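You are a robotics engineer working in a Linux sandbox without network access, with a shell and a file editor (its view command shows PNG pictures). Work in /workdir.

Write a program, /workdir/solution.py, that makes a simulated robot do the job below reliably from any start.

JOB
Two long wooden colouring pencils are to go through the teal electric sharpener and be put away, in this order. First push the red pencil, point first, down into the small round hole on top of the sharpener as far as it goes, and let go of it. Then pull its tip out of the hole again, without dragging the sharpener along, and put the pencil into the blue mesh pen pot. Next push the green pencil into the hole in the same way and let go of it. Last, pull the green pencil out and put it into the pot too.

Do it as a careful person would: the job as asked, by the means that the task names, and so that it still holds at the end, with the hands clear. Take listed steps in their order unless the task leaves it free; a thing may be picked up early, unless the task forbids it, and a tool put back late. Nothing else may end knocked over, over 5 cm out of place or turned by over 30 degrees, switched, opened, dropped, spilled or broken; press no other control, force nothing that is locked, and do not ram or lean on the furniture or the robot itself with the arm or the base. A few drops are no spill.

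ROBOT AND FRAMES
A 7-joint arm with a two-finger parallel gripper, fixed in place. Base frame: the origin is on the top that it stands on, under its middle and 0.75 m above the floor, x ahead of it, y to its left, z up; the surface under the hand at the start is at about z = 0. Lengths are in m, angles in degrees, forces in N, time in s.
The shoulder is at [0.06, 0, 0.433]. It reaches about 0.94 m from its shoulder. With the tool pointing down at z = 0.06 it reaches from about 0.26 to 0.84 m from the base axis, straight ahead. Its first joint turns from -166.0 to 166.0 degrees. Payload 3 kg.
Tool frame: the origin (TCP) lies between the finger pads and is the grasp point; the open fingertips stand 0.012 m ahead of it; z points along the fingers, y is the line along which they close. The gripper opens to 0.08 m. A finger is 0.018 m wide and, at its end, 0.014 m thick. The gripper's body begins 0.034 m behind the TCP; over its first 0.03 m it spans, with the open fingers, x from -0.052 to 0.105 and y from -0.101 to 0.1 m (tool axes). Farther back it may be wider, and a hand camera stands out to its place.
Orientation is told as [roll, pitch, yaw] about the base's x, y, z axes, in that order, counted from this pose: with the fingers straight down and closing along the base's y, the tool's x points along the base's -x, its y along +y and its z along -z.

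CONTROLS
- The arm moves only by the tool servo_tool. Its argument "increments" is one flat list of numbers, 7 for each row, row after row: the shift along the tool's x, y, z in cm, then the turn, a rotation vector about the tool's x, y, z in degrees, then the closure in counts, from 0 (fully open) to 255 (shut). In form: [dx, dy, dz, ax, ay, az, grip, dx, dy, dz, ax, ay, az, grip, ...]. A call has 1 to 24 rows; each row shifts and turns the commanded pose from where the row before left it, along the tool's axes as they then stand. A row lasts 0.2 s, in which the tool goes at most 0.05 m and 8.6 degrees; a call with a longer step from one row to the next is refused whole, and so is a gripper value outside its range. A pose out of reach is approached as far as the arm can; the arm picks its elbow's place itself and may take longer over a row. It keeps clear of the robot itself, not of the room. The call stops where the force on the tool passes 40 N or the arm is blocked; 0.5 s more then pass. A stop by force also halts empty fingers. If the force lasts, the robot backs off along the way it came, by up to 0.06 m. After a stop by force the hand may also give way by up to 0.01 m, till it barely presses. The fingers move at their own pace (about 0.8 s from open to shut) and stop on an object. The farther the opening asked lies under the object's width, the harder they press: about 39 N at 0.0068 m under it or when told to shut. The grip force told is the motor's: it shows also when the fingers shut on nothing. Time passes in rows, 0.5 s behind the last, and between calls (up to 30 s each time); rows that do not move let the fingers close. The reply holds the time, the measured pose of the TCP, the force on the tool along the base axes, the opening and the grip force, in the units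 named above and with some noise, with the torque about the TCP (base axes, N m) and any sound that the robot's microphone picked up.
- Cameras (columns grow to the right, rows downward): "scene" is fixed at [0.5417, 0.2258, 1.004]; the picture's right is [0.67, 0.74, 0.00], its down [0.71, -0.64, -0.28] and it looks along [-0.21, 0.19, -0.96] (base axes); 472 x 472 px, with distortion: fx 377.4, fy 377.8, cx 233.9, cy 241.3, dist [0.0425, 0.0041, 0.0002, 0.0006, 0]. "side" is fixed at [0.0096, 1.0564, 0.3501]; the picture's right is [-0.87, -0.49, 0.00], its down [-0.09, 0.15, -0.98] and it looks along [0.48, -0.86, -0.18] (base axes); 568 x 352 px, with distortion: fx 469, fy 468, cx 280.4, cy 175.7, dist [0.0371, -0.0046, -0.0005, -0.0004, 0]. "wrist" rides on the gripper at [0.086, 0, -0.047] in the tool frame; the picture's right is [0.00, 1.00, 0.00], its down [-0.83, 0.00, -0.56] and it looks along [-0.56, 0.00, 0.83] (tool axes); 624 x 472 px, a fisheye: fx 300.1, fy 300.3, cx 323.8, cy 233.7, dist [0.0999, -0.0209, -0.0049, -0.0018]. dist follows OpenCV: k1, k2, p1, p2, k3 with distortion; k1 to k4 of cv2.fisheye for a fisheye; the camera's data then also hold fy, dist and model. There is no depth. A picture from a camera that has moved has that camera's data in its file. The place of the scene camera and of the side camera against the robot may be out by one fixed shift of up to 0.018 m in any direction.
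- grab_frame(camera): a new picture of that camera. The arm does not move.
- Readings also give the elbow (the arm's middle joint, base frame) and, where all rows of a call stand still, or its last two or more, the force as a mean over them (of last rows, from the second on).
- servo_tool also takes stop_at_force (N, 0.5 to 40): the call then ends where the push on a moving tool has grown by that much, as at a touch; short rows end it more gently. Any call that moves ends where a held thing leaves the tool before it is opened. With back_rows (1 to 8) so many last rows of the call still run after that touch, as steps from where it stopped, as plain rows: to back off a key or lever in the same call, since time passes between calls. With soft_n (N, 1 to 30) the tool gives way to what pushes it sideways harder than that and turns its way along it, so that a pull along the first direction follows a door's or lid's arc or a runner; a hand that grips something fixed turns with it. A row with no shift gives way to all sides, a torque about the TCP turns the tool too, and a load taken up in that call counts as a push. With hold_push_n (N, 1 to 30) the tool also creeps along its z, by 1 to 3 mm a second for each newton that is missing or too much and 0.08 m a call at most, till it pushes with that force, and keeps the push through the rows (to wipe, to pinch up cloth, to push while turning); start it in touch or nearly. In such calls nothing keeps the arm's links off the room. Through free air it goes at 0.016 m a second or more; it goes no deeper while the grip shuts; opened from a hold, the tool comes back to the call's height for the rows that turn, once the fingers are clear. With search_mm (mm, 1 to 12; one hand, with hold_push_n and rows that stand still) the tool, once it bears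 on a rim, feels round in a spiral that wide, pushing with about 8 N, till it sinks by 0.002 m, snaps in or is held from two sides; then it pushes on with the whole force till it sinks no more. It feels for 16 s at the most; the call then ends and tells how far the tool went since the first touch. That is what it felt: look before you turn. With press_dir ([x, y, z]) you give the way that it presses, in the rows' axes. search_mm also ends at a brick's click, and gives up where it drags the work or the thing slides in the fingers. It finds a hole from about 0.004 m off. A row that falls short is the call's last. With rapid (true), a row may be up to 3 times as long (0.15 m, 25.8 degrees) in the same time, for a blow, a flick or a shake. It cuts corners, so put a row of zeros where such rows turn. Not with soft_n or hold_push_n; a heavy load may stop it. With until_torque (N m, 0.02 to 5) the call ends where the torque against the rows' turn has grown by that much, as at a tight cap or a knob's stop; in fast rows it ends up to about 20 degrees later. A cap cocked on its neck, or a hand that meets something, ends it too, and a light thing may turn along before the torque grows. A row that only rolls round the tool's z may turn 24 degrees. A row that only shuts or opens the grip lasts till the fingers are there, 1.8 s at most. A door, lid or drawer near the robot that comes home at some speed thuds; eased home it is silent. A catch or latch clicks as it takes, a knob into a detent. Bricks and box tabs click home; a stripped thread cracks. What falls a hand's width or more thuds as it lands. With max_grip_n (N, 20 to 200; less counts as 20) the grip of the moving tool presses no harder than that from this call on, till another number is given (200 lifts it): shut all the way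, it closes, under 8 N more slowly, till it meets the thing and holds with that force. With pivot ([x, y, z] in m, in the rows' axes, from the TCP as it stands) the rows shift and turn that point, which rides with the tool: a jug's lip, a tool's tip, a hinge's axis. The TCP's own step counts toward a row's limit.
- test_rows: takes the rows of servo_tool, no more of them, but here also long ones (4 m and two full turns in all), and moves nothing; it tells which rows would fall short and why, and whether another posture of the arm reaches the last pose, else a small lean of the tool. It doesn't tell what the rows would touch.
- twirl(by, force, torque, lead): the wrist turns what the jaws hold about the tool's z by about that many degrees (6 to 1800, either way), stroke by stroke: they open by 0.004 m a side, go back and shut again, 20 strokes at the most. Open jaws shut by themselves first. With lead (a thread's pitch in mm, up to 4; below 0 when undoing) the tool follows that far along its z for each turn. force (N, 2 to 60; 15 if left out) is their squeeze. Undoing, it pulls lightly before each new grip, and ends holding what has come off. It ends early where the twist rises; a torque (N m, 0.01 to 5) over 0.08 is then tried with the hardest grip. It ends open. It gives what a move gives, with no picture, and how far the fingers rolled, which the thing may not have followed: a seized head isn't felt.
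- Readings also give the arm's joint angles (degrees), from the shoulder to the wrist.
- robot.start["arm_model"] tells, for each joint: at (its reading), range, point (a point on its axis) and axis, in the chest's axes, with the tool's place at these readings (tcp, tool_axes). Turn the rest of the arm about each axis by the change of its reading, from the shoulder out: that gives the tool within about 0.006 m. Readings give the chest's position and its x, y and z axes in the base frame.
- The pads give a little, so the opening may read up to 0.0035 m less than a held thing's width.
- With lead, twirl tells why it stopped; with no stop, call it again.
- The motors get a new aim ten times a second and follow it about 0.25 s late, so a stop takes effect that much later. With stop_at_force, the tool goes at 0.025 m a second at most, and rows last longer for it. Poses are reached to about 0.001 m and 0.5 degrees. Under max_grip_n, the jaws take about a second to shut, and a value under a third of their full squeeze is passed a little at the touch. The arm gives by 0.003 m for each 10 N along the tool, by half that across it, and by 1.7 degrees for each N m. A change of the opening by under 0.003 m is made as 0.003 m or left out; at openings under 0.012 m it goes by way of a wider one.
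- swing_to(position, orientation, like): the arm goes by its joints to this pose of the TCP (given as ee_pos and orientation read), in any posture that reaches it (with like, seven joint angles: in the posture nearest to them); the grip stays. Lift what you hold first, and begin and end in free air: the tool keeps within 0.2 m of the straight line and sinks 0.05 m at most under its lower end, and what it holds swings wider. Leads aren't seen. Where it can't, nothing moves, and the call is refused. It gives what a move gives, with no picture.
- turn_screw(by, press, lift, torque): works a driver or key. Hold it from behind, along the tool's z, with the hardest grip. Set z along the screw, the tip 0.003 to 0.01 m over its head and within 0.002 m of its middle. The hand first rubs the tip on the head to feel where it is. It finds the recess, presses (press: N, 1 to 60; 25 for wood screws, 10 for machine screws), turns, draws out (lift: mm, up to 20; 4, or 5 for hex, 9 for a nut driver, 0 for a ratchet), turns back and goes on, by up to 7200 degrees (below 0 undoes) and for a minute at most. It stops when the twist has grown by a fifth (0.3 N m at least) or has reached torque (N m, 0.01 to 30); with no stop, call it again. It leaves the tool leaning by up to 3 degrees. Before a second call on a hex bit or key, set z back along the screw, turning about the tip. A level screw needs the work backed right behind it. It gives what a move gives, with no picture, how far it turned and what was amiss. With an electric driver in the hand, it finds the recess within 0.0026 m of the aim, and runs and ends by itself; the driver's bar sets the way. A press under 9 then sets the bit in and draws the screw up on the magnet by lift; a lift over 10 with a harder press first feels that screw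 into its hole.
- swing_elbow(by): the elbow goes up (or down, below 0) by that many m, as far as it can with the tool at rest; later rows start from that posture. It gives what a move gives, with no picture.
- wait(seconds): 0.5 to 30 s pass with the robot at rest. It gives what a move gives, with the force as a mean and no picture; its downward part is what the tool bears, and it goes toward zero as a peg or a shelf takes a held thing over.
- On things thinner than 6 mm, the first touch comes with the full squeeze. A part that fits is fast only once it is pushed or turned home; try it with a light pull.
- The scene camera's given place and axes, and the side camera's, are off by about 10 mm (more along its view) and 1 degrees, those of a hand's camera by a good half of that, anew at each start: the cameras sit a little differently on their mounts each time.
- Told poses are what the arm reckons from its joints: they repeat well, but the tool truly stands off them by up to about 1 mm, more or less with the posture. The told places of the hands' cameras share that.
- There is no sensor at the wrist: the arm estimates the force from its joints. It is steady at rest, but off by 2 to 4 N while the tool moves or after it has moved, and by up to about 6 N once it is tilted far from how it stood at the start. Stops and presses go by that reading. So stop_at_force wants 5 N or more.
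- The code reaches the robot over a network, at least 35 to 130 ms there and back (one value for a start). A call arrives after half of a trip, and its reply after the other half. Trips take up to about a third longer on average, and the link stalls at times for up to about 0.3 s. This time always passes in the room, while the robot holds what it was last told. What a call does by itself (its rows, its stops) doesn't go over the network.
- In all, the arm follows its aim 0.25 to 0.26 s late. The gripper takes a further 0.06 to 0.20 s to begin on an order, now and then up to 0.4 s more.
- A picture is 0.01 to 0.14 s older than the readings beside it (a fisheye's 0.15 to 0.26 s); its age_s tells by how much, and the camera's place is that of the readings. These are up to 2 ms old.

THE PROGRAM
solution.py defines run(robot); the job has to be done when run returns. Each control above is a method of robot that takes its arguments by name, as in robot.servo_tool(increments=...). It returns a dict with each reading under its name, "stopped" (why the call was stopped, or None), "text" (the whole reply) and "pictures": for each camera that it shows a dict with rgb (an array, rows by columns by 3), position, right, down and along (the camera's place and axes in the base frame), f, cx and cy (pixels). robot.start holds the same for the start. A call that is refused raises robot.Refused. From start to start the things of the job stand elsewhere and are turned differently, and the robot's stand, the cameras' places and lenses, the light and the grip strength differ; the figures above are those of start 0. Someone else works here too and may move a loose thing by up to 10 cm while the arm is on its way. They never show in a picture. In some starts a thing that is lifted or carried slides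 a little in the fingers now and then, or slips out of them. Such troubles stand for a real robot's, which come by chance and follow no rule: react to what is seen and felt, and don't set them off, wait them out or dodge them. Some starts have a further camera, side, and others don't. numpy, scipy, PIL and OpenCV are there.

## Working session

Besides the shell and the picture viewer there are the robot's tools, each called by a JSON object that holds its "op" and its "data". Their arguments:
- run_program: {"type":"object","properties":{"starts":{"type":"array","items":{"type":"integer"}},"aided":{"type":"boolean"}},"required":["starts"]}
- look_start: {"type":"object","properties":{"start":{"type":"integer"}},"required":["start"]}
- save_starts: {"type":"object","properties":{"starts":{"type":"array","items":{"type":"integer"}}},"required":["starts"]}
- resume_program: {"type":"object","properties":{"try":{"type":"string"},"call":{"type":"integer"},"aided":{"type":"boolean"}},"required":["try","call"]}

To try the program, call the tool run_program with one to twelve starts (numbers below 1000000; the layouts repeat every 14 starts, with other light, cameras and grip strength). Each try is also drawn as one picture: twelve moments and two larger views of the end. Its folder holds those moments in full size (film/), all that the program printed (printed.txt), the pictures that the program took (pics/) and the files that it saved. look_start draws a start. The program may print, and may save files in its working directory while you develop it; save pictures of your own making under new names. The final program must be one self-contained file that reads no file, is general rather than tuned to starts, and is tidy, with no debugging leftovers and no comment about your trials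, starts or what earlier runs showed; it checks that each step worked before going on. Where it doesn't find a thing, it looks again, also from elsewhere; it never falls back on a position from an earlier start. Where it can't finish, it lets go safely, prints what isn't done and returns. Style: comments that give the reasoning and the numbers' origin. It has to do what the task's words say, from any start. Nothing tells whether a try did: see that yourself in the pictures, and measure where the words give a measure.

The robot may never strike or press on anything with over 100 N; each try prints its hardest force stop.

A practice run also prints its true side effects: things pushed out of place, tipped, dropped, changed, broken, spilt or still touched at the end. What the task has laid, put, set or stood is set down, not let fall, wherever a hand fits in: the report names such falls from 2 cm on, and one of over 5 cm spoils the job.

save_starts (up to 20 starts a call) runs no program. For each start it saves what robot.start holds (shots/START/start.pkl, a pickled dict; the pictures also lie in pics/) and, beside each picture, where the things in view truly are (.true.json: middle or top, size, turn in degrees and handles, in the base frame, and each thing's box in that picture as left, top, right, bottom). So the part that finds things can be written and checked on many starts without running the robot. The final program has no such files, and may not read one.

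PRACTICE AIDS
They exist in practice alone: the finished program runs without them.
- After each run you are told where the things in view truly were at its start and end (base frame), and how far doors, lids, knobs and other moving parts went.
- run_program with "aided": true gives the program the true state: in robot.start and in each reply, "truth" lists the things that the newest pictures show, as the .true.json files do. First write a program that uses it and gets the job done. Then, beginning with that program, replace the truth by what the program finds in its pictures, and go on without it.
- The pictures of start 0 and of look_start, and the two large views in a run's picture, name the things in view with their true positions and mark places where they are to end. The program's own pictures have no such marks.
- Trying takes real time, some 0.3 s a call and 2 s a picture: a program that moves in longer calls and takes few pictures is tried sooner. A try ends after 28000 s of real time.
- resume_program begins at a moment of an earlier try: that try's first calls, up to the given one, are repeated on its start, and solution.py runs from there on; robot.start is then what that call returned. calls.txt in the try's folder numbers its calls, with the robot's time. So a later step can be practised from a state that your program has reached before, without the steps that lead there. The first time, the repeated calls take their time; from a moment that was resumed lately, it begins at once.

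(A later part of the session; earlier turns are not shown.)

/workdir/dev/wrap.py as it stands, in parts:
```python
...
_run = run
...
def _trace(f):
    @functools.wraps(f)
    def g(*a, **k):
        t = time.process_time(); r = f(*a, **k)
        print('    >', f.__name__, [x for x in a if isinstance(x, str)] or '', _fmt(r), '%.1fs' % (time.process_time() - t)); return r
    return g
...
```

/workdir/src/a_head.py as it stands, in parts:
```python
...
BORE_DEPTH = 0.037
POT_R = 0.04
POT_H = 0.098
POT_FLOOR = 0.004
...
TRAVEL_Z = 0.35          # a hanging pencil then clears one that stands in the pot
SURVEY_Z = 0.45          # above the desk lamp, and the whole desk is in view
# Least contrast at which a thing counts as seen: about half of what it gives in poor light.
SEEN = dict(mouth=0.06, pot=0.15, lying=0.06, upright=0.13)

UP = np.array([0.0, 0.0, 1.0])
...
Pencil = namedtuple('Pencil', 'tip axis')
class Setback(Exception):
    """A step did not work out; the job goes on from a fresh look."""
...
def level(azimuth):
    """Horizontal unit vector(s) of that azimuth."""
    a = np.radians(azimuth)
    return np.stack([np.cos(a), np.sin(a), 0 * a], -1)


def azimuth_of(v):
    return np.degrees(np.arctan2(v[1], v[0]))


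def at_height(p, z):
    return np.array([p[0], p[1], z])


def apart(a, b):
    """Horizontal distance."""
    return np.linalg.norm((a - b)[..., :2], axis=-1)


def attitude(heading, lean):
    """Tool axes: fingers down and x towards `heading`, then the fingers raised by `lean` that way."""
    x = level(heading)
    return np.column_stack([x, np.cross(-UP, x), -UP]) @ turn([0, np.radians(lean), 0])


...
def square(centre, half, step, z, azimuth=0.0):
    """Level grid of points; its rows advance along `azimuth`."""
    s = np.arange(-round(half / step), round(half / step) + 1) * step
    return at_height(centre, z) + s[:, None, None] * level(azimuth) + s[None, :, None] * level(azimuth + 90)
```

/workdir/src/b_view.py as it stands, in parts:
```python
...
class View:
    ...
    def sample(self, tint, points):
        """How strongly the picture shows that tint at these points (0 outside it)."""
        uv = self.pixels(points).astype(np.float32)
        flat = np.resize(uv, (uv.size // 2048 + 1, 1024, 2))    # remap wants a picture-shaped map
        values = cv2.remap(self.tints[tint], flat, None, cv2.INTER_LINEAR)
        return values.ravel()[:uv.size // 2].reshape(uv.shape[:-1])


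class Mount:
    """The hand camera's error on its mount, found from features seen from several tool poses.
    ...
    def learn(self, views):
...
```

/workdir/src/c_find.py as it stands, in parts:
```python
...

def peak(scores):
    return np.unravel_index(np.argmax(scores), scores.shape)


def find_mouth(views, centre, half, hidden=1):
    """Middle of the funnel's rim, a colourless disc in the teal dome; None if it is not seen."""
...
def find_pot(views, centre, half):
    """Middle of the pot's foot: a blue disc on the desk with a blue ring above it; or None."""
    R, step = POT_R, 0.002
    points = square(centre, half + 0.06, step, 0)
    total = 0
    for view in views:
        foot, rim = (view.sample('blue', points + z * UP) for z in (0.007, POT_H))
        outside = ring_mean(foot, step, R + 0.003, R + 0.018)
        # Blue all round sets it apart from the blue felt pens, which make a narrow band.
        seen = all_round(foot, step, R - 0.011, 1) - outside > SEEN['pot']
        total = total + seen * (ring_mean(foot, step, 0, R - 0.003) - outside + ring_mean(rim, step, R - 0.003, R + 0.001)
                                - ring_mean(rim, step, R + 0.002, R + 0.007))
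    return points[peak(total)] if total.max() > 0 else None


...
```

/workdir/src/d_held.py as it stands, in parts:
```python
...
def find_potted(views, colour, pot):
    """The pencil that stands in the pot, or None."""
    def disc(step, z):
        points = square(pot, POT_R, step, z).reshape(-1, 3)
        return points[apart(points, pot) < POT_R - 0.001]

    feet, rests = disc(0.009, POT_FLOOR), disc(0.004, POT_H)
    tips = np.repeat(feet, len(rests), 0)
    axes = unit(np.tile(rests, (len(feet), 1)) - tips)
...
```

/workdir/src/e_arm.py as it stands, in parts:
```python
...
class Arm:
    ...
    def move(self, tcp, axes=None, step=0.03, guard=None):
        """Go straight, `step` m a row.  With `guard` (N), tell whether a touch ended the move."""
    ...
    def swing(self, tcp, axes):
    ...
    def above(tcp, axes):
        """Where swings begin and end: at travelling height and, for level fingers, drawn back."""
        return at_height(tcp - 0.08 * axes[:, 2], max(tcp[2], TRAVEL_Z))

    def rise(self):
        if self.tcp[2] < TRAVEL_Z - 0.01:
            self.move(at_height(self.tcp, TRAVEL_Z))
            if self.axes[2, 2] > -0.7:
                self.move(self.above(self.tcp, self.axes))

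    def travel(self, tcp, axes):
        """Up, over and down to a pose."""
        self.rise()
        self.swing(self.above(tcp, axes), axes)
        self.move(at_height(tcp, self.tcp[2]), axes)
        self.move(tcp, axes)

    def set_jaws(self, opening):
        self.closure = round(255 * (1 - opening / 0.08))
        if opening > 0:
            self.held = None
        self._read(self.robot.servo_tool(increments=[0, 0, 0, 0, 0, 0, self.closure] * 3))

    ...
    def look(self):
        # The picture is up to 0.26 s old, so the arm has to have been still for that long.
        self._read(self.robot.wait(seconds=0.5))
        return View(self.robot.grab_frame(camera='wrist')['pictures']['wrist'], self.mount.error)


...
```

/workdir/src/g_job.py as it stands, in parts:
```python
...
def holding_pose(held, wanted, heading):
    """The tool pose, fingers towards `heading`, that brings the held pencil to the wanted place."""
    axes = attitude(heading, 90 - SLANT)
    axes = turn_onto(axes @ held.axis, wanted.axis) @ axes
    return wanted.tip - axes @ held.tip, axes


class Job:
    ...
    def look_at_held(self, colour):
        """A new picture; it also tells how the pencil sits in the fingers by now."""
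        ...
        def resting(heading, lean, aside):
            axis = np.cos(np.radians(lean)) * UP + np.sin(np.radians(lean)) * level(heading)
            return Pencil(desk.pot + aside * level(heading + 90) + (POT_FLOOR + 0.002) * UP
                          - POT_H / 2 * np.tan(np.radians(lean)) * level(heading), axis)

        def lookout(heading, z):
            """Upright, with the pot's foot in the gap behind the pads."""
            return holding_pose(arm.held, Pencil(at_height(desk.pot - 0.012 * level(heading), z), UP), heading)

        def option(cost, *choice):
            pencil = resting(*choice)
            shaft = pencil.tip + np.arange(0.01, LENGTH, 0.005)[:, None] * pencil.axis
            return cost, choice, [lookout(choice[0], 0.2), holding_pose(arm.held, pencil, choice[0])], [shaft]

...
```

```bash
cd /workdir && cat src/g_job.py; cat dev/mk.sh dev/wrap.py dev/lib.py dev/sheet.py
```

```text
# ---------------------------------------------------------------- the job

def stick_out(held):
    """How far the held pencil's point stands out from the middle of the pads."""
    return -held.tip[0] / held.axis[0]


def holding_pose(held, wanted, heading):
    """The tool pose, fingers towards `heading`, that brings the held pencil to the wanted place."""
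    axes = attitude(heading, 90 - SLANT)
    axes = turn_onto(axes @ held.axis, wanted.axis) @ axes
    return wanted.tip - axes @ held.tip, axes


class Job:
    PICK_OPENING = 0.026        # 9 mm to spare on each side of a pencil
    # The best hold: near the back end, so the hand stays above the pot and what is in it,
    # yet with enough of that end left for the camera to measure.
    BEST_HOLD = Pencil(np.array([0, 0, 0.003]) - 0.14 * attitude(0, SLANT)[:, 0] * [1, 0, -1],
                       attitude(0, SLANT)[:, 0] * [1, 0, -1])

    def __init__(self, robot):
        self.arm = Arm(robot)
        self.sharpened = set()
        self.desk = None
        self.setbacks = 0
        pictures = robot.start['pictures']
        self.overview = View(pictures['scene'])
        first = [self.overview, View(pictures['wrist'])]
        seen = [p for p in (find(first, self.arm.tcp, 0.7) for find in (find_mouth, find_pot)) if p is not None]
        # Look round the middle of the arm's reach, on the side where the things are.
        self.centre = 0.55 * level(azimuth_of(sum(seen) if seen else self.arm.tcp))

    # ---- looking

    def survey(self):
        """Look at the desk from three sides; after a setback, from three other ones."""
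        arm = self.arm
        self.desk = None
        arm.rise()
        if not arm.held:
            arm.set_jaws(0.08)
        arm.move(at_height(arm.tcp, SURVEY_Z))
        views = []
        for side in ((100, 190, 280), (320, 230, 135))[self.setbacks % 2]:
            heading = azimuth_of(self.centre) + side
            arm.swing(at_height(self.centre + 0.085 * level(heading), SURVEY_Z), attitude(heading, 8))
            views.append(arm.look())
        if len(arm.mount.views) < 3:
            arm.mount.learn(views)
        self.desk = Desk(views, self.overview, self.centre)

    def check_unmoved(self, view, near):
        """The plan holds only while the sharpener and the pot stand where they stood."""
        for name, find, known in (('sharpener', find_mouth, self.desk.mouth), ('pot', find_pot, self.desk.pot)):
            found = find([view], near, 0.17)
            if found is not None and apart(found, near) < 0.2 and apart(found, known) > 0.02:
                raise Setback(f'the {name} has been moved')

    def look_at_held(self, colour):
        """A new picture; it also tells how the pencil sits in the fingers by now."""
        arm = self.arm
        view = arm.look()
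        held = measure_held(view, colour, arm.tcp, arm.axes, arm.held)
        if held is None:
            raise Setback('the pencil is not seen in the fingers')
        arm.held = held
        if not self.fit_for_work(colour):
            raise Setback('the pencil has slid too far in the fingers')
        return view

    # ---- planning

    def least_stick_out(self, colour):
        """Over the pot, or next to a pencil in it, the hand has to be higher than over the sharpener."""
        return 0.125 if colour in self.sharpened or self.desk.potted else 0.1

    def fit_for_work(self, colour):
        held = self.arm.held
        slant = np.degrees(np.arctan2(-held.axis[2], held.axis[0]))
        return abs(slant - SLANT) < 16 and self.least_stick_out(colour) - 0.02 < stick_out(held) < LENGTH - 0.008

    def grasp_pose(self, pencil, out, way):
        """Fingertips on the desk, `out` from the point; the camera over the back end if `way` is 1."""
        axes = attitude(azimuth_of(way * pencil.axis), -SLANT)
        height = 0.012 * np.cos(np.radians(SLANT)) + 0.009 * np.sin(np.radians(SLANT))   # fingertip's corner
        return at_height(pencil.tip + out * pencil.axis + 0.002 * way * pencil.axis, height), axes

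    def plan_grasp(self, colour, pencil, ways=(1, -1)):
        """Where along the pencil to take it, and which way round.

        The gripper is 0.2 m wide and comes down to 4 cm above the desk.  Where that rules out
        a hold fit for the work, any other hold serves to take the pencil to a roomier place.
        """
        options = []
        for way in ways:
            for out in np.arange(0.03, 0.161, 0.005):
                tcp, axes = self.grasp_pose(pencil, out, way)
                hand = hand_points(tcp, axes, self.PICK_OPENING)
                room = self.desk.clearance(hand)
                feet = lattice([-0.01, 0, 0.01], [-0.028, -0.02, -0.012, 0.012, 0.02, 0.028], [0.012]) @ axes.T + tcp
                final = way == 1 and self.least_stick_out(colour) - 1e-6 < out < 0.146
                # Costs are in mm of distance from the ideal hold; laying the pencil down counts as 80.
                cost = (1000 * abs(out - 0.135) if final else 80 + 200 * abs(out - LENGTH / 2))
                cost += 10000 * max(0.025 - room, 0) + 1000 * self.desk.doubt(hand[hand[:, 2] > 0.03])
                cost += 300 * np.mean(~self.desk.shown('desk', feet * [1, 1, 0], 0.4))
                if room > 0.006:
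                    options.append((cost, out, way, tcp, axes))
        for _, out, way, tcp, axes in sorted(options, key=lambda option: option[0]):
            if all(self.arm.kinematics.posture(at_height(tcp, z), axes) is not None for z in (tcp[2], TRAVEL_Z)):
                return out, way
        raise Setback('there is no room for the hand at the pencil')

    def headings(self, target):
        """Headings for the level hand with their costs.  The wrist is most at ease about 55 degrees off the arm."""
        best = (55, 40, 70)[self.setbacks % 3]
        return [(azimuth_of(target - self.arm.kinematics.points[1]) + side * off, abs(off - best) + 10 * (side > 0))
                for side in (-1, 1) for off in range(25, 100, 15)]

    def choose(self, options):
        """The cheapest option (cost, choice, tool poses, further points) with clear, reachable poses."""
        rated = []
        for cost, choice, poses, points in options:
            hand = np.vstack([hand_points(*pose, self.PICK_OPENING) for pose in poses])
            room = self.desk.clearance(np.vstack([hand, *points]))
            if room > 0.002:
                rated.append((cost + 10000 * max(0.015 - room, 0) + 200 * self.desk.doubt(hand), choice, poses))
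        for _, choice, poses in sorted(rated, key=lambda option: option[0]):
            poses = [*poses, (self.arm.above(*poses[0]), poses[0][1])]
            if all(self.arm.kinematics.posture(*pose) is not None for pose in poses):
                return choice
        raise Setback('there is no clear way for the hand')

    def heading_at_sharpener(self, held):
        mouth = self.desk.mouth
        return self.choose(
            (cost, heading, [holding_pose(held, Pencil(mouth + z * UP, UP), heading) for z in (0.06, -BORE_DEPTH)], [])
            for heading, cost in self.headings(mouth))

    # ---- on the desk

    def touch_desk(self, tcp, axes):
        """Lower the hand from nearby till it touches the desk, which should be with the TCP at `tcp`."""
        arm = self.arm
        if arm.move(tcp + 0.004 * UP, axes, step=0.005, guard=10) and arm.tcp[2] > tcp[2] + 0.007:
            raise Setback('something is in the way above the desk')
        for _ in range(3):      # the force reading is rough: a stop that comes too high is tried again
            arm.move(at_height(tcp, tcp[2] - 0.003), step=0.0008, guard=5)
            if arm.tcp[2] < tcp[2] + 0.002:
                break

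    def pick_up(self, colour):
        arm = self.arm
        pencil = find_lying(self.desk.views, colour, self.centre, Desk.HALF)
        if pencil is None:
            raise Setback('the pencil is not seen')
        out, way = self.plan_grasp(colour, pencil)

        def measure_again(view):
            found = measure_lying(view, colour, pencil.tip + (CONE + PAINTED / 2) * pencil.axis, azimuth_of(pencil.axis))
            if found is None or apart(found.tip, pencil.tip) > 0.02 or angle_between(found.axis, pencil.axis) > 6:
                raise Setback('the pencil is no longer where it was')
            return found

        # Leaning by 34 degrees, the hand has its camera look straight down, from 0.097 m to its side.
        axes = attitude(azimuth_of(way * pencil.axis), 34)
        arm.travel(at_height(pencil.tip + (LENGTH / 2 - 0.045 * way) * pencil.axis, 0.23), axes)
        view = arm.look()
        if len(arm.mount.views) < 4:
            arm.mount.learn([view])
        pencil = measure_again(view)
        self.check_unmoved(view, pencil.tip + out * pencil.axis)
        out, way = self.plan_grasp(colour, pencil, [way])
        tcp, axes = self.grasp_pose(pencil, out, way)

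        arm.move(at_height(tcp, 0.2), axes)
        view = arm.look()
        measure_again(view)
        self.check_unmoved(view, tcp)
        arm.set_jaws(self.PICK_OPENING)
        if arm.move(at_height(tcp, 0.07), axes, guard=10):
            raise Setback('something is in the way above the pencil')
        # From this low the ends are seen too obliquely, but the line of the shaft is seen best.
        close = measure_again(arm.look())
        pencil = Pencil(close.tip + ((pencil.tip - close.tip) @ close.axis) * close.axis, close.axis)
        self.touch_desk(*self.grasp_pose(pencil, out, way))
        arm.grip(pencil)
        arm.move(arm.tcp + 0.02 * UP, step=0.005)

    def lay_down(self):
        """Set the held pencil down where the hand has room all along it."""
        arm, held = self.arm, self.arm.held
        spot = self.desk.bare_spot(arm.tcp)
        way = np.sign(held.axis[0])
        # Across the arm, the pencil is then easy to take again.  The hand may tip no further than
        # at a pick, or its camera would touch the desk.
        slant = np.clip(np.degrees(np.arcsin(-way * held.axis[2])), -SLANT, SLANT)
        axes = attitude(azimuth_of(spot) - 90 * way, -slant)
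        ends = np.array([held.tip, held.tip + LENGTH * held.axis]) @ axes.T
        lowest = min(ends[:, 2].min() - PENCIL_R, hand_points(0, axes, 0)[:, 2].min())
        tcp = at_height(spot - ends.mean(0), -lowest)
        arm.travel(at_height(tcp, 0.2), axes)
        self.check_unmoved(arm.look(), tcp)
        arm.move(tcp + 0.05 * UP, axes)
        self.touch_desk(tcp, axes)
        arm.set_jaws(self.PICK_OPENING)
        arm.move(arm.tcp + 0.02 * UP, step=0.01)

    # ---- at the sharpener

    def find_mouth_again(self, views):
        mouth = find_mouth(views, self.desk.mouth, 0.03)
        if mouth is None or apart(mouth, self.desk.mouth) > 0.02:
            raise Setback('the sharpener is no longer where it was')
        self.desk.mouth = mouth
        return mouth

    def aim_at_mouth(self, colour, heading):
        """Bring the pencil upright over the funnel, by pictures that show both."""
        arm = self.arm
        gap = 0.06
        for _ in range(8):
            view = self.look_at_held(colour)
            if len(arm.mount.views) < 5:
                arm.mount.learn([view])
                view = self.look_at_held(colour)
            mouth = self.find_mouth_again([view])
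            miss = apart(arm.tcp + arm.axes @ arm.held.tip, mouth)
            upright = angle_between(arm.axes @ arm.held.axis, UP) < 2
            if gap < 0.02 and miss < 0.0013 and upright:        # the bore leaves 1.3 mm of play
                return
            if miss < 0.008:
                gap = 0.015
            arm.move(*holding_pose(arm.held, Pencil(mouth + gap * UP, UP), heading), step=0.015)
        if gap > 0.02 or miss > 0.003:      # the funnel still takes up that much
            raise Setback('the point does not settle over the hole')

    def push_in(self, colour):
        """Push the pencil to the bottom of the hole and let go of it.  Returns the hand's heading."""
        arm = self.arm
        heading = self.heading_at_sharpener(arm.held)
        arm.travel(*holding_pose(arm.held, Pencil(self.desk.mouth + 0.06 * UP, UP), heading))
        self.aim_at_mouth(colour, heading)

        def depth():
            return MOUTH_Z - (arm.tcp + arm.axes @ arm.held.tip)[2]

        # 22 mm down, the shaft's shoulder may catch on the bore's edge; 16 N get it past.
        if arm.move(arm.tcp - (BORE_DEPTH - 0.006 - depth()) * UP, step=0.0025, guard=18) and depth() < 0.027:
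            raise Setback('the pencil did not go into the hole')
        for _ in range(3):
            touched = arm.move(arm.tcp - 0.015 * UP, step=0.001, guard=10)
            if (touched or arm.push > 8) and depth() > BORE_DEPTH - 0.008:
                break
        else:
            raise Setback('the bottom of the hole was not felt')
        arm.set_jaws(0.07)
        return heading

    def look_at_standing(self, colour, heading, travel):
        """Measure the free-standing pencil from two places just behind it."""
        arm = self.arm
        tcp, axes = holding_pose(self.BEST_HOLD, Pencil(self.desk.mouth - BORE_DEPTH * UP, UP), heading)
        behind = tcp - 0.05 * level(heading) + 0.03 * UP
        if travel:
            arm.travel(behind, axes)
        else:
            arm.move(arm.tcp - 0.04 * level(heading))
        views = []
        for side in (-0.025, 0.025):
            arm.move(behind + side * axes[:, 1], axes)
            views.append(arm.look())
        pencil = find_standing(views, colour, self.find_mouth_again(views))
        if pencil is None:
            raise Setback('the pencil does not stand in the sharpener')
        return pencil

    def pull_out(self, pencil, heading):
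        """Take the standing pencil and draw it out along its own line."""
        arm, mouth = self.arm, self.desk.mouth
        # The pencil leans as far as the bore allows.  Pushed any further, it would lever the
        # sharpener over, so the fingers meet where they bring it part of the way upright.
        across = level(heading + 90)
        axis = unit(pencil.axis - 0.4 * (pencil.axis @ across) * across)
        throat = pencil.tip + 0.025 * pencil.axis
        pencil = Pencil(throat - 0.025 * axis, axis)
        tcp, axes = holding_pose(self.BEST_HOLD, pencil, heading)
        arm.move(tcp - 0.04 * axes[:, 2], axes)
        arm.move(tcp, axes, step=0.015)
        arm.grip(pencil)
        # It comes out freely; any pull worth the name would be lifting the sharpener.
        if arm.move(arm.tcp + (BORE_DEPTH + 0.02) * axis, step=0.004, guard=12):
            arm.set_jaws(0.07)
            raise Setback('the pencil is stuck in the sharpener')
        after = find_mouth([arm.look()], mouth, 0.03)
        if after is not None and apart(after, mouth) > 0.01:
            print(f'The sharpener has shifted by {1000 * apart(after, mouth):.0f} mm.')

    # ---- at the pot

    def put_away(self, colour):
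        """Stand the pencil on the pot's floor, already leaning the way it will come to rest."""
        arm, desk = self.arm, self.desk

        def resting(heading, lean, aside):
            axis = np.cos(np.radians(lean)) * UP + np.sin(np.radians(lean)) * level(heading)
            return Pencil(desk.pot + aside * level(heading + 90) + (POT_FLOOR + 0.002) * UP
                          - POT_H / 2 * np.tan(np.radians(lean)) * level(heading), axis)

        def lookout(heading, z):
            """Upright, with the pot's foot in the gap behind the pads."""
            return holding_pose(arm.held, Pencil(at_height(desk.pot - 0.012 * level(heading), z), UP), heading)

        def option(cost, *choice):
            pencil = resting(*choice)
            shaft = pencil.tip + np.arange(0.01, LENGTH, 0.005)[:, None] * pencil.axis
            return cost, choice, [lookout(choice[0], 0.2), holding_pose(arm.held, pencil, choice[0])], [shaft]

        choice = self.choose(option(cost + 2 * (24 - lean) + 500 * abs(aside), heading, lean, aside)
                             for heading, cost in self.headings(desk.pot)
                             for lean in (24, 18, 12) for aside in (0, -0.016, 0.016))
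        heading = choice[0]
        for z in (0.2, 0.13):
            (arm.travel if z == 0.2 else arm.move)(*lookout(heading, z))
            pot = find_pot([self.look_at_held(colour)], desk.pot, 0.05)
            if pot is None or apart(pot, desk.pot) > 0.015:
                raise Setback('the pot is no longer where it was')

        pencil = resting(*choice)
        tcp, axes = holding_pose(arm.held, pencil, heading)
        arm.move(tcp + 0.115 * pencil.axis, axes, step=0.015)
        if arm.move(tcp, step=0.005, guard=7) and arm.tcp[2] > tcp[2] + 0.012:
            raise Setback('the pencil met something on its way into the pot')
        arm.look()
        arm.set_jaws(self.PICK_OPENING)
        arm.move(arm.tcp - 0.05 * axes[:, 2] + 0.02 * UP, step=0.015)

    # ---- the whole

    def advance(self, colour):
        """Carry on with this pencil from wherever it is."""
        arm, desk = self.arm, self.desk
        if not arm.held and find_standing(desk.views, colour, desk.mouth):
            heading = self.heading_at_sharpener(self.BEST_HOLD)
            self.pull_out(self.look_at_standing(colour, heading, travel=True), heading)
        elif not arm.held:
            self.pick_up(colour)
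        if not self.fit_for_work(colour):
            self.lay_down()
            return
        if colour not in self.sharpened:
            heading = self.push_in(colour)
            pencil = self.look_at_standing(colour, heading, travel=False)
            if pencil.tip[2] < MOUTH_Z - BORE_DEPTH + 0.009:
                self.sharpened.add(colour)
            self.pull_out(pencil, heading)
        if colour not in self.sharpened:
            raise Setback('the pencil stood short of the bottom')
        self.put_away(colour)

    def finish(self, colour):
        """Work at this pencil till a look from above shows it in the pot.  Tells whether all went right."""
        for _ in range(12):
            try:
                if self.desk is None:
                    self.survey()
                if not self.arm.held and colour in self.desk.potted:
                    return colour in self.sharpened
                self.advance(colour)
            except Setback as setback:
                print(f'{colour} pencil: {setback}')
                self.setbacks += 1
            self.desk = None
        return False

    def withdraw(self):
        """Leave nothing in the fingers, and the hand clear of everything."""
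        try:
            if self.arm.held:
                self.survey()
                self.lay_down()
            self.arm.rise()
        except Setback as setback:
            print(f'The hand could not be cleared: {setback}')


def run(robot):
    job = Job(robot)
    for colour in ('red', 'green'):
        if not job.finish(colour):
            job.withdraw()
            print('Not done.')
            return
    print('Both pencils have been through the sharpener and stand in the pot.')
#!/bin/bash
cd /workdir; if [ "$1" = final ]; then cat src/[a-z]_*.py > solution.py; else cat src/[a-z]_*.py dev/wrap.py > solution.py; fi; python3 -c "import ast;ast.parse(open('solution.py').read())"; wc -l solution.py


# ======== development wrapper (not part of the final program)
import pickle, sys, traceback, functools
_run = run
class _Spy:
    def __init__(s, robot):
        s.r = robot; s.start = robot.start; s.Refused = robot.Refused; s.log = [('start', robot.start)]; s.n = 0
    def __getattr__(s, name):
        def call(**kw):
            rep = getattr(s.r, name)(**kw); s.n += 1
            st = [f.name for f in traceback.extract_stack() if f.name in _STEPS]
            tag = '/'.join(st[-2:]) + ':' + name
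            s.log.append((tag, rep))
            if 'ee_pos' in rep and name != 'wait':
                print(' ', s.n, tag, rep['clock'], rep['ee_pos'], rep['orientation'], 'F', rep['wrist_force'], 'w', rep['width'], (rep['stopped'] or '')[:110], [l for l in rep['text'].split('\n') if 'sound' in l or 'hear' in l or 'micro' in l] or '')
            return rep
        return call
_STEPS = set('survey pick_up lay_down push_in aim_at_mouth look_at_standing pull_out put_away touch_desk withdraw'.split())
def _fmt(x):
    if isinstance(x, Pencil): return 'Pencil(%s,%s)' % ((x.tip * 1000).round(1), x.axis.round(3))
    if isinstance(x, np.ndarray): return str(x.round(4))
    if isinstance(x, (tuple, list)): return '(' + ','.join(map(_fmt, x)) + ')'
    return '%.3f' % x if isinstance(x, float) else str(x)
def _trace(f):
    @functools.wraps(f)
    def g(*a, **k):
        t = time.process_time(); r = f(*a, **k)
        print('    >', f.__name__, [x for x in a if isinstance(x, str)] or '', _fmt(r), '%.1fs' % (time.process_time() - t)); return r
    return g
def run(robot):
    out = sys.stdout; sys.stdout = open('out.txt', 'w', buffering=1)
    G = globals()
    for n in 'find_mouth find_pot find_lying measure_lying measure_held find_standing find_potted'.split(): G[n] = _trace(G[n])
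    for c, n in ((Job, 'plan_grasp'), (Job, 'choose'), (Desk, 'bare_spot'), (Mount, 'learn')): setattr(c, n, _trace(getattr(c, n)))
    spy = _Spy(robot)
    try: _run(spy)
    except Exception: traceback.print_exc(file=sys.stdout)
    finally:
        pickle.dump(spy.log, open('log.pkl', 'wb')); sys.stdout.close(); sys.stdout = out
import glob,pickle,json
src=''.join(open(f).read() for f in sorted(glob.glob('/workdir/src/[a-z]_*.py')))
exec(compile(src,'solution','exec'))
np.set_printoptions(precision=4, suppress=True, linewidth=170)
def load(run):
    L=pickle.load(open(f'/workdir/runs/{run}/log.pkl','rb')); out=[]; T={}; last=None
    for tag,r in L:
        if 'ee_pos' in r: last=r
        for t in r.get('truth',[]): T.setdefault(t['name'],t)
        for cam,pic in r.get('pictures',{}).items(): out.append((tag,cam,pic,{t['name']:t for t in r.get('truth',[])},last))
    return out,T
RUNS={s:f'003_start{s}' for s in range(1,13)}; RUNS[13]='005_start13'; RUNS[22]='005_start22'
NAME=dict(red='blunt colouring pencil',green='colouring pencil',mouth="sharpener's mouth",pot='pen pot')
def tp(T,k):
    t=T[NAME[k]]; return np.array(t.get('centre',t.get('top')))
def R_of(o): return Rotation.from_euler('xyz',o,degrees=True).as_matrix()@np.diag([-1.,1,-1])
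import sys,cv2,numpy as np,glob
# sheet.py run cols scale idx...
run,cols,sc=sys.argv[1],int(sys.argv[2]),float(sys.argv[3])
ims=[]
for i in sys.argv[4:]:
    f=sorted(glob.glob(f'{run}/pics/{i}*.png'))[-1]
    im=cv2.resize(cv2.imread(f),None,fx=sc,fy=sc,interpolation=cv2.INTER_AREA if sc<1 else cv2.INTER_CUBIC); cv2.putText(im,i,(5,20),0,0.7,(0,0,255),2); ims.append(im)
H=max(i.shape[0] for i in ims);W=max(i.shape[1] for i in ims)
out=np.zeros(((len(ims)+cols-1)//cols*H,cols*W,3),np.uint8)
for k,im in enumerate(ims): out[k//cols*H:k//cols*H+im.shape[0],k%cols*W:k%cols*W+im.shape[1]]=im
cv2.imwrite('dev/s.png',out)
```

```bash
cd /workdir && ls runs runs/007_start0 runs/007_start0/pics | head -80; head -60 runs/007_start0/out.txt; cat dev/t.py
```

```text
runs:
002_start0
003_start1
003_start10
003_start11
003_start12
003_start2
003_start3
003_start4
003_start5
003_start6
003_start7
003_start8
003_start9
004_start8
005_start1
005_start10
005_start13
005_start2
005_start22
005_start3
005_start4
005_start5
005_start7
006_start3
007_start0

runs/007_start0:
calls.txt
film
film.png
log.pkl
out.txt
pics
printed.txt
solution.py

runs/007_start0/pics:
000_scene.json
000_scene.png
000_side.json
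000_side.png
000_wrist.json
000_wrist.png
006_wrist.json
006_wrist.png
009_wrist.json
009_wrist.png
013_wrist.json
013_wrist.png
019_wrist.json
019_wrist.png
023_wrist.json
023_wrist.png
030_wrist.json
030_wrist.png
034_wrist.json
034_wrist.png
038_wrist.json
038_wrist.png
044_wrist.json
044_wrist.png
048_wrist.json
048_wrist.png
056_wrist.json
056_wrist.png
060_wrist.json
060_wrist.png
063_wrist.json
063_wrist.png
069_wrist.json
069_wrist.png
073_wrist.json
073_wrist.png
080_wrist.json
080_wrist.png
084_wrist.json
084_wrist.png
088_wrist.json
088_wrist.png
    > find_mouth  [0.4743 0.176  0.118 ] 0.3s
    > find_pot  [0.597  0.5772 0.    ] 0.2s
  1 survey:servo_tool 1.8 [0.221, 0.4692, 0.4045] [0.0, 0.0, 0.0] F [0.1, -0.2, -0.2] w 0.08  
  2 survey:servo_tool 2.8 [0.2206, 0.4689, 0.4502] [0.1, 0.0, 0.0] F [2.2, 0.0, -3.6] w 0.08  
  3 survey:swing_to 4.3 [0.3902, 0.3763, 0.4496] [-0.2, 8.2, -45.2] F [-0.8, -0.6, -1.8] w 0.08  
  6 survey:swing_to 8.5 [0.3897, 0.2563, 0.4502] [0.0, 8.0, 45.0] F [1.6, -0.1, -2.4] w 0.08  
  9 survey:swing_to 12.7 [0.5101, 0.2563, 0.4501] [-0.1, 8.0, 135.0] F [3.8, 2.0, -2.3] w 0.08  
    > learn  None 0.5s
    > find_mouth  [0.4684 0.1753 0.118 ] 0.1s
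    > find_pot  [0.6039 0.5843 0.    ] 0.1s
    > find_potted ['red'] None 0.2s
    > find_potted ['green'] None 0.2s
    > find_standing ['red'] None 0.0s
    > measure_lying ['red'] Pencil([510.2 422.3   3.7],[ 0.711 -0.703 -0.   ]) 0.0s
    > find_lying ['red'] Pencil([510.2 422.3   3.7],[ 0.711 -0.703 -0.   ]) 1.8s
    > plan_grasp ['red'] (0.135,1) 0.1s
  12 pick_up:swing_to 18.0 [0.5073, 0.4246, 0.3502] [0.2, 34.0, 135.3] F [4.1, 1.8, -1.6] w 0.08  
  13 pick_up:servo_tool 19.0 [0.5398, 0.3935, 0.3497] [0.2, 33.8, 135.4] F [2.6, 2.2, -2.5] w 0.08  
  14 pick_up:servo_tool 20.4 [0.5407, 0.3939, 0.2299] [-0.3, 34.5, 135.4] F [2.2, 0.6, -2.9] w 0.08  
    > learn  None 0.2s
    > measure_lying ['red'] Pencil([506.  427.3   3.7],[ 0.708 -0.707 -0.   ]) 0.0s
    > find_mouth  [0.4727 0.1802 0.118 ] 0.0s
    > find_pot  None 0.0s
    > plan_grasp ['red'] (0.135,1) 0.1s
  17 pick_up:servo_tool 24.0 [0.6028, 0.3311, 0.2003] [-0.1, -12.0, 135.3] F [1.1, 0.8, -1.3] w 0.08  
    > measure_lying ['red'] Pencil([505.1 428.6   3.7],[ 0.705 -0.709 -0.   ]) 0.0s
    > find_mouth  [0.5234 0.1753 0.118 ] 0.0s
red pencil: the sharpener has been moved
  20 survey:servo_tool 26.9 [0.6028, 0.3293, 0.3493] [-0.1, -12.0, 134.8] F [1.7, 0.6, -2.4] w 0.08  
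  21 survey:servo_tool 28.1 [0.6028, 0.3295, 0.3489] [-0.1, -12.1, 134.9] F [1.5, 0.5, -2.2] w 0.08  
  22 survey:servo_tool 29.5 [0.6029, 0.3298, 0.4505] [-0.1, -12.0, 134.9] F [1.2, -1.5, -1.4] w 0.08  
  23 survey:swing_to 31.0 [0.5343, 0.3088, 0.4503] [0.0, 8.0, 175.3] F [0.2, 0.5, -3.0] w 0.08  
  26 survey:swing_to 35.1 [0.4433, 0.2315, 0.4501] [-0.2, 8.1, 84.8] F [3.1, 0.8, -2.5] w 0.08  
  29 survey:swing_to 39.5 [0.3663, 0.3309, 0.45] [0.0, 8.0, -9.7] F [2.0, -2.0, -1.3] w 0.08  
    > find_mouth  [0.4722 0.1798 0.118 ] 0.1s
    > find_pot  [0.6099 0.5783 0.    ] 0.1s
    > find_potted ['red'] None 0.2s
    > find_potted ['green'] None 0.2s
    > find_standing ['red'] None 0.0s
    > measure_lying ['red'] Pencil([505.6 427.7   3.7],[ 0.706 -0.708 -0.   ]) 0.0s
    > find_lying ['red'] Pencil([505.6 427.7   3.7],[ 0.706 -0.708 -0.   ]) 2.0s
    > plan_grasp ['red'] (0.135,1) 0.1s
  32 pick_up:swing_to 46.4 [0.5029, 0.4303, 0.35] [0.0, 34.0, 134.9] F [1.8, 0.4, -0.4] w 0.08  
  33 pick_up:servo_tool 47.4 [0.535, 0.3979, 0.3502] [-0.1, 33.9, 134.8] F [2.6, 3.0, -3.6] w 0.08  
  34 pick_up:servo_tool 49.0 [0.5347, 0.3978, 0.2291] [-0.1, 34.0, 134.8] F [4.8, 0.5, -3.3] w 0.08  
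    > measure_lying ['red'] Pencil([506.2 427.3   3.7],[ 0.706 -0.708 -0.   ]) 0.0s
    > find_mouth  [0.4725 0.1802 0.118 ] 0.0s
    > find_pot  None 0.0s
    > plan_grasp ['red'] (0.135,1) 0.1s
  37 pick_up:servo_tool 52.5 [0.6028, 0.3319, 0.201] [0.3, -11.8, 135.2] F [2.5, 1.3, -2.1] w 0.08  
    > measure_lying ['red'] Pencil([504.8 428.4   3.7],[ 0.707 -0.708 -0.   ]) 0.0s
    > find_mouth  [0.5216 0.174  0.118 ] 0.0s
red pencil: the sharpener has been moved
  40 survey:servo_tool 55.4 [0.6027, 0.33, 0.3494] [0.3, -11.6, 135.1] F [0.0, -0.7, -1.1] w 0.08  
  41 survey:servo_tool 56.6 [0.6029, 0.33, 0.3491] [0.3, -11.7, 135.1] F [-0.1, -0.5, -0.9] w 0.08  
  42 survey:servo_tool 58.0 [0.6034, 0.3293, 0.4501] [0.3, -11.6, 135.1] F [1.6, 1.5, -2.5] w 0.08  
  43 survey:swing_to 63.4 [0.3902, 0.3765, 0.4499] [-0.2, 8.2, -44.7] F [2.6, 0.5, -0.3] w 0.08  
  46 survey:swing_to 67.6 [0.3901, 0.2565, 0.45] [0.1, 8.1, 45.1] F [3.4, 0.1, -2.7] w 0.08  
  49 survey:swing_to 71.7 [0.5107, 0.2563, 0.4499] [0.2, 7.9, 135.3] F [4.0, -0.3, -1.5] w 0.08  
    > find_mouth  [0.4727 0.1798 0.118 ] 0.1s
from lib import *
R=FUNNEL_R
def stats(v,T):
    st=.0015; pts=square(np.array([.5,.33,0]),.45,st,MOUTH_Z); teal=v.sample('teal',pts); d=apart(pts,tp(T,'mouth')); a=[]
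    for h in (1,4):
        sc=all_round(teal,st,R+.004,h)-1.5*ring_mean(teal,st,0,R-.003); a+=[sc[d<.008].max(),sc[d>.02].max()]
    step=.002; pts=square(np.array([.5,.33,0]),.48,step,.007); foot=v.sample('blue',pts)
    sc=all_round(foot,step,POT_R-.011,1)-ring_mean(foot,step,POT_R+.003,POT_R+.018)
    d=apart(pts,tp(T,'pot')); return (*a,sc[d<.008].max(),sc[d>.05].max())
from collections import defaultdict
D=defaultdict(list)
for run in ['007_start0']+[f'005_start{s}' for s in (1,2,3,4,5,13)]+[f'003_start{s}' for s in range(6,13)]:
    P,T=load(run); M=Mount(); P=[x for x in P if x[1]=='wrist']
    M.learn([View(p,M.error) for t,c,p,*_ in P[:6]])
    for t,c,p,*_ in P[:(12 if run[:3]=='007' else 99)]:
        if t[:4] not in('grip','lift','regr'): D[t].append(stats(View(p,M.error),T))
for t,x in D.items():
    x=np.array(x); f=lambda i: '%s F %.2f'%(np.percentile(x[:,i],[0,25,50,100]).round(2),x[:,i+1].max()); print('%-18s'%t,len(x),'strict',f(0),'| tol',f(2),'| pot',f(4))
```

View /workdir/start0/pics/000_scene.png

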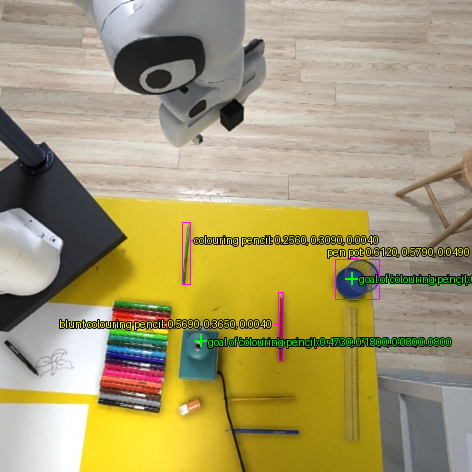

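```bash
cd /workdir && python3 - <<'E'
import re
def sub(f,a,b,n=1):
    s=open(f).read(); assert s.count(a)>=1,(f,a); open(f,'w').write(s.replace(a,b,n))
sub('src/a_head.py',"SEEN = dict(mouth=0.06, pot=0.15,","SEEN = dict(mouth=0.12, pot=0.18,")
g='src/g_job.py'
sub(g,'''        for side in ((100, 190, 280), (320, 230, 135))[self.setbacks % 2]:
            heading = azimuth_of(self.centre) + side
            arm.swing(at_height(self.centre + 0.085 * level(heading), SURVEY_Z), attitude(heading, 8))
            views.append(arm.look())
        if len(arm.mount.views) < 3:
            arm.mount.learn(views)
''','''        # The hand leans differently in the three, or the camera's height on its mount would not show.
        sides = ((100, 190, 280), (320, 230, 135))[self.setbacks % 2]
        for side, lean, out in zip(sides, (0, 40, 5), (0.085, -0.05, 0.085)):
            heading = azimuth_of(self.centre) + side
            arm.swing(at_height(self.centre + out * level(heading), SURVEY_Z), attitude(heading, lean))
            views.append(arm.look())
        if len(arm.mount.views) < 3:
            arm.mount.learn(views)
''')
sub(g,'''    # ---- planning
''','''    def look_ahead(self, find, known, heading):
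        """On the way to the sharpener or the pot: where it stands now, seen clear of fingers and pencil."""
        arm = self.arm
        arm.rise()
        arm.swing(*lookout_pose(known, heading))
        view = arm.look()
        arm.mount.learn([view])
        found = find([view], known, 0.13)
        if found is None or apart(found, known) > 0.012:
            raise Setback('it is no longer where it was')
        return found

    # ---- planning
''')
sub(g,'''class Job:
''','''def lookout_pose(target, heading):
    """Short of the target and beside it, with the target near the middle of the picture."""
    return at_height(target - 0.14 * level(heading) + 0.06 * level(heading + 90), TRAVEL_Z), attitude(heading, 54)


class Job:
''')
sub(g,'''            poses = [*poses, (self.arm.above(*poses[0]), poses[0][1])]
''','')
sub(g,'''            (cost, heading, [holding_pose(held, Pencil(mouth + z * UP, UP), heading) for z in (0.06, -BORE_DEPTH)], [])
''','''            (cost, heading, [lookout_pose(mouth, heading),
                             *(holding_pose(held, Pencil(mouth + z * UP, UP), heading) for z in (0.06, -BORE_DEPTH))], [])
''')
sub(g,'''        mouth = find_mouth(views, self.desk.mouth, 0.03)
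        if mouth is None or apart(mouth, self.desk.mouth) > 0.02:
            raise Setback('the sharpener is no longer where it was')
        self.desk.mouth = mouth
        return mouth
''','''        """From close by, where fingers and pencil cover much of the funnel, and at times all of it."""
        known = self.desk.mouth
        mouth = find_mouth(views, known, 0, hidden=4)
        if mouth is not None and apart(mouth, known) < 0.006:
            self.desk.mouth = mouth
        elif share(views, 'teal', disc(known, 0.006), 0.15) > 0.3 or share(views, 'yellow', disc(known, 0.02), 0.45) > 0.15:
            raise Setback('the sharpener is no longer where it was')
        return self.desk.mouth
''')
sub(g,'''            if len(arm.mount.views) < 5:
                arm.mount.learn([view])
                view = self.look_at_held(colour)
''','')
sub(g,'''        arm.travel(*holding_pose(arm.held, Pencil(self.desk.mouth + 0.06 * UP, UP), heading))
''','''        self.desk.mouth = self.look_ahead(find_mouth, self.desk.mouth, heading)
        arm.move(*holding_pose(arm.held, Pencil(self.desk.mouth + 0.06 * UP, UP), heading))
''')
sub(g,'''        after = find_mouth([arm.look()], mouth, 0.03)
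''','''        after = find_mouth([arm.look()], mouth, 0, hidden=4)
''')
s=open(g).read()
a=s.index("        def lookout(heading, z):"); b=s.index("        def option(cost, *choice):")
s=s[:a]+s[b:]
s=s.replace("[lookout(choice[0], 0.2), holding_pose(arm.held, pencil, choice[0])], [shaft]","[lookout_pose(desk.pot, choice[0]), holding_pose(arm.held, pencil, choice[0])], [shaft]")
a=s.index("        for z in (0.2, 0.13):"); b=s.index("        arm.set_jaws(self.PICK_OPENING)\n        arm.move(arm.tcp - 0.05 * axes[:, 2]")
s=s[:a]+'''        desk.pot = self.look_ahead(find_pot, desk.pot, heading)
        pencil = resting(*choice)

        def look_down():
            """The pot's blue floor, not the desk, has to show past the fingers."""
            view, floor = self.look_at_held(colour), disc(desk.pot, POT_R - 0.007)
            if share([view], 'yellow', floor, 0.45) > 0.2 or share([view], 'blue', floor, 0.2) < 0.05:
                raise Setback('the pot is no longer where it was')

        for gap in (0.2, 0.115):
            arm.move(*holding_pose(arm.held, Pencil(pencil.tip + gap * pencil.axis, pencil.axis), heading))
            look_down()
        tcp, axes = holding_pose(arm.held, pencil, heading)
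        if arm.move(tcp, axes, step=0.005, guard=7) and arm.tcp[2] > tcp[2] + 0.012:
            raise Setback('the pencil met something on its way into the pot')
        look_down()
'''+s[b:]
open(g,'w').write(s)
sub('src/a_head.py','''    return at_height(centre, z) + s[:, None, None] * level(azimuth) + s[None, :, None] * level(azimuth + 90)
''','''    return at_height(centre, z) + s[:, None, None] * level(azimuth) + s[None, :, None] * level(azimuth + 90)


def disc(centre, radius, step=0.001):
    """Points that fill a level disc."""
    points = square(centre, radius, step, centre[2]).reshape(-1, 3)
    return points[apart(points, centre) < radius]
''')
sub('src/d_held.py','''    def disc(step, z):
        points = square(pot, POT_R, step, z).reshape(-1, 3)
        return points[apart(points, pot) < POT_R - 0.001]

    feet, rests = disc(0.009, POT_FLOOR), disc(0.004, POT_H)
''','''    feet, rests = (disc(at_height(pot, z), POT_R - 0.001, step) for z, step in ((POT_FLOOR, 0.009), (POT_H, 0.004)))
''')
sub('src/c_find.py','''def peak(scores):''','''def share(views, tint, points, least):
    """The share of these points at which the pictures show at least that much of the tint."""
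    return np.mean([view.sample(tint, points) > least for view in views])


def peak(scores):''')
sub('src/b_view.py','''        for view in views:
            keys, marks''','''        for view in views[:8 - len(self.views)]:        # more views than 8 add nothing
            keys, marks''')
sub('dev/wrap.py',"'find_mouth find_pot find_lying","'share find_mouth find_pot find_lying")
sub('dev/wrap.py',"'survey pick_up","'survey look_ahead pick_up")
sub('dev/wrap.py',"(Mount, 'learn')): setattr(c, n, _trace(getattr(c, n)))","): setattr(c, n, _trace(getattr(c, n)))\n    _l = Mount.learn\n    def learn(s, v): _l(s, v); print('    > mount', (s.error[:3]*1000).round(1), np.degrees(s.error[3:]).round(2), len(s.views), len(s.pairs))\n    Mount.learn = learn")
sub('dev/wrap.py',"    try: _run(spy)\n","    try: _run(spy)\n")
s=open('dev/wrap.py').read()
s=s.replace("sys.stdout.close(); sys.stdout = out","sys.stdout.close(); sys.stdout = out\n        print(''.join(l for l in open('out.txt') if l[0] != ' ')[-900:], 'calls', spy.n)")
open('dev/wrap.py','w').write(s)
E
dev/mk.sh
```

```text
1117 solution.py
```

{"op": "run_program", "data": {"starts": [0], "aided": true}}

```text
start 0: the program ran to its end; ended at 233 s after 156 calls; force stops 0; side effects: none; picture: runs/008_start0/film.png
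truly, at the start (base frame, m): blunt colouring pencil middle [0.569, 0.365, 0.004], turned -135.0 degrees; sharpener's mouth top [0.473, 0.18, 0.08], turned -135.0 degrees; pen pot middle [0.612, 0.579, 0.049], turned -166.0 degrees; colouring pencil middle [0.256, 0.309, 0.004], turned -135.0 degrees
truly, at the end (base frame, m): blunt colouring pencil middle [0.608, 0.593, 0.073], turned -37.0 degrees; sharpener's mouth top [0.473, 0.18, 0.08], turned -135.0 degrees; pen pot middle [0.612, 0.579, 0.049], turned -166.0 degrees; colouring pencil middle [0.6, 0.592, 0.077], turned 54.0 degrees; left lamp head middle [0.658, -0.081, 0.332], turned to 0.0 degrees (shut 0.0, open -35.0); electric pencil sharpener middle [0.485, 0.167, 0.059], turned -135.0 degrees; shavings tray middle [0.463, 0.189, 0.027], turned -135.0 degrees
truly, parts that move: left lamp head turns from 0 (shut) to -35 (open) degrees: 0 at the start, 0 to 0 on the way, 0 at the end; left table drawer slides from 0 (shut) to 320 (open) mm: 0 at the start, 0 to 0 on the way, 0 at the end
Both pencils have been through the sharpener and stand in the pot.
 calls 156
```

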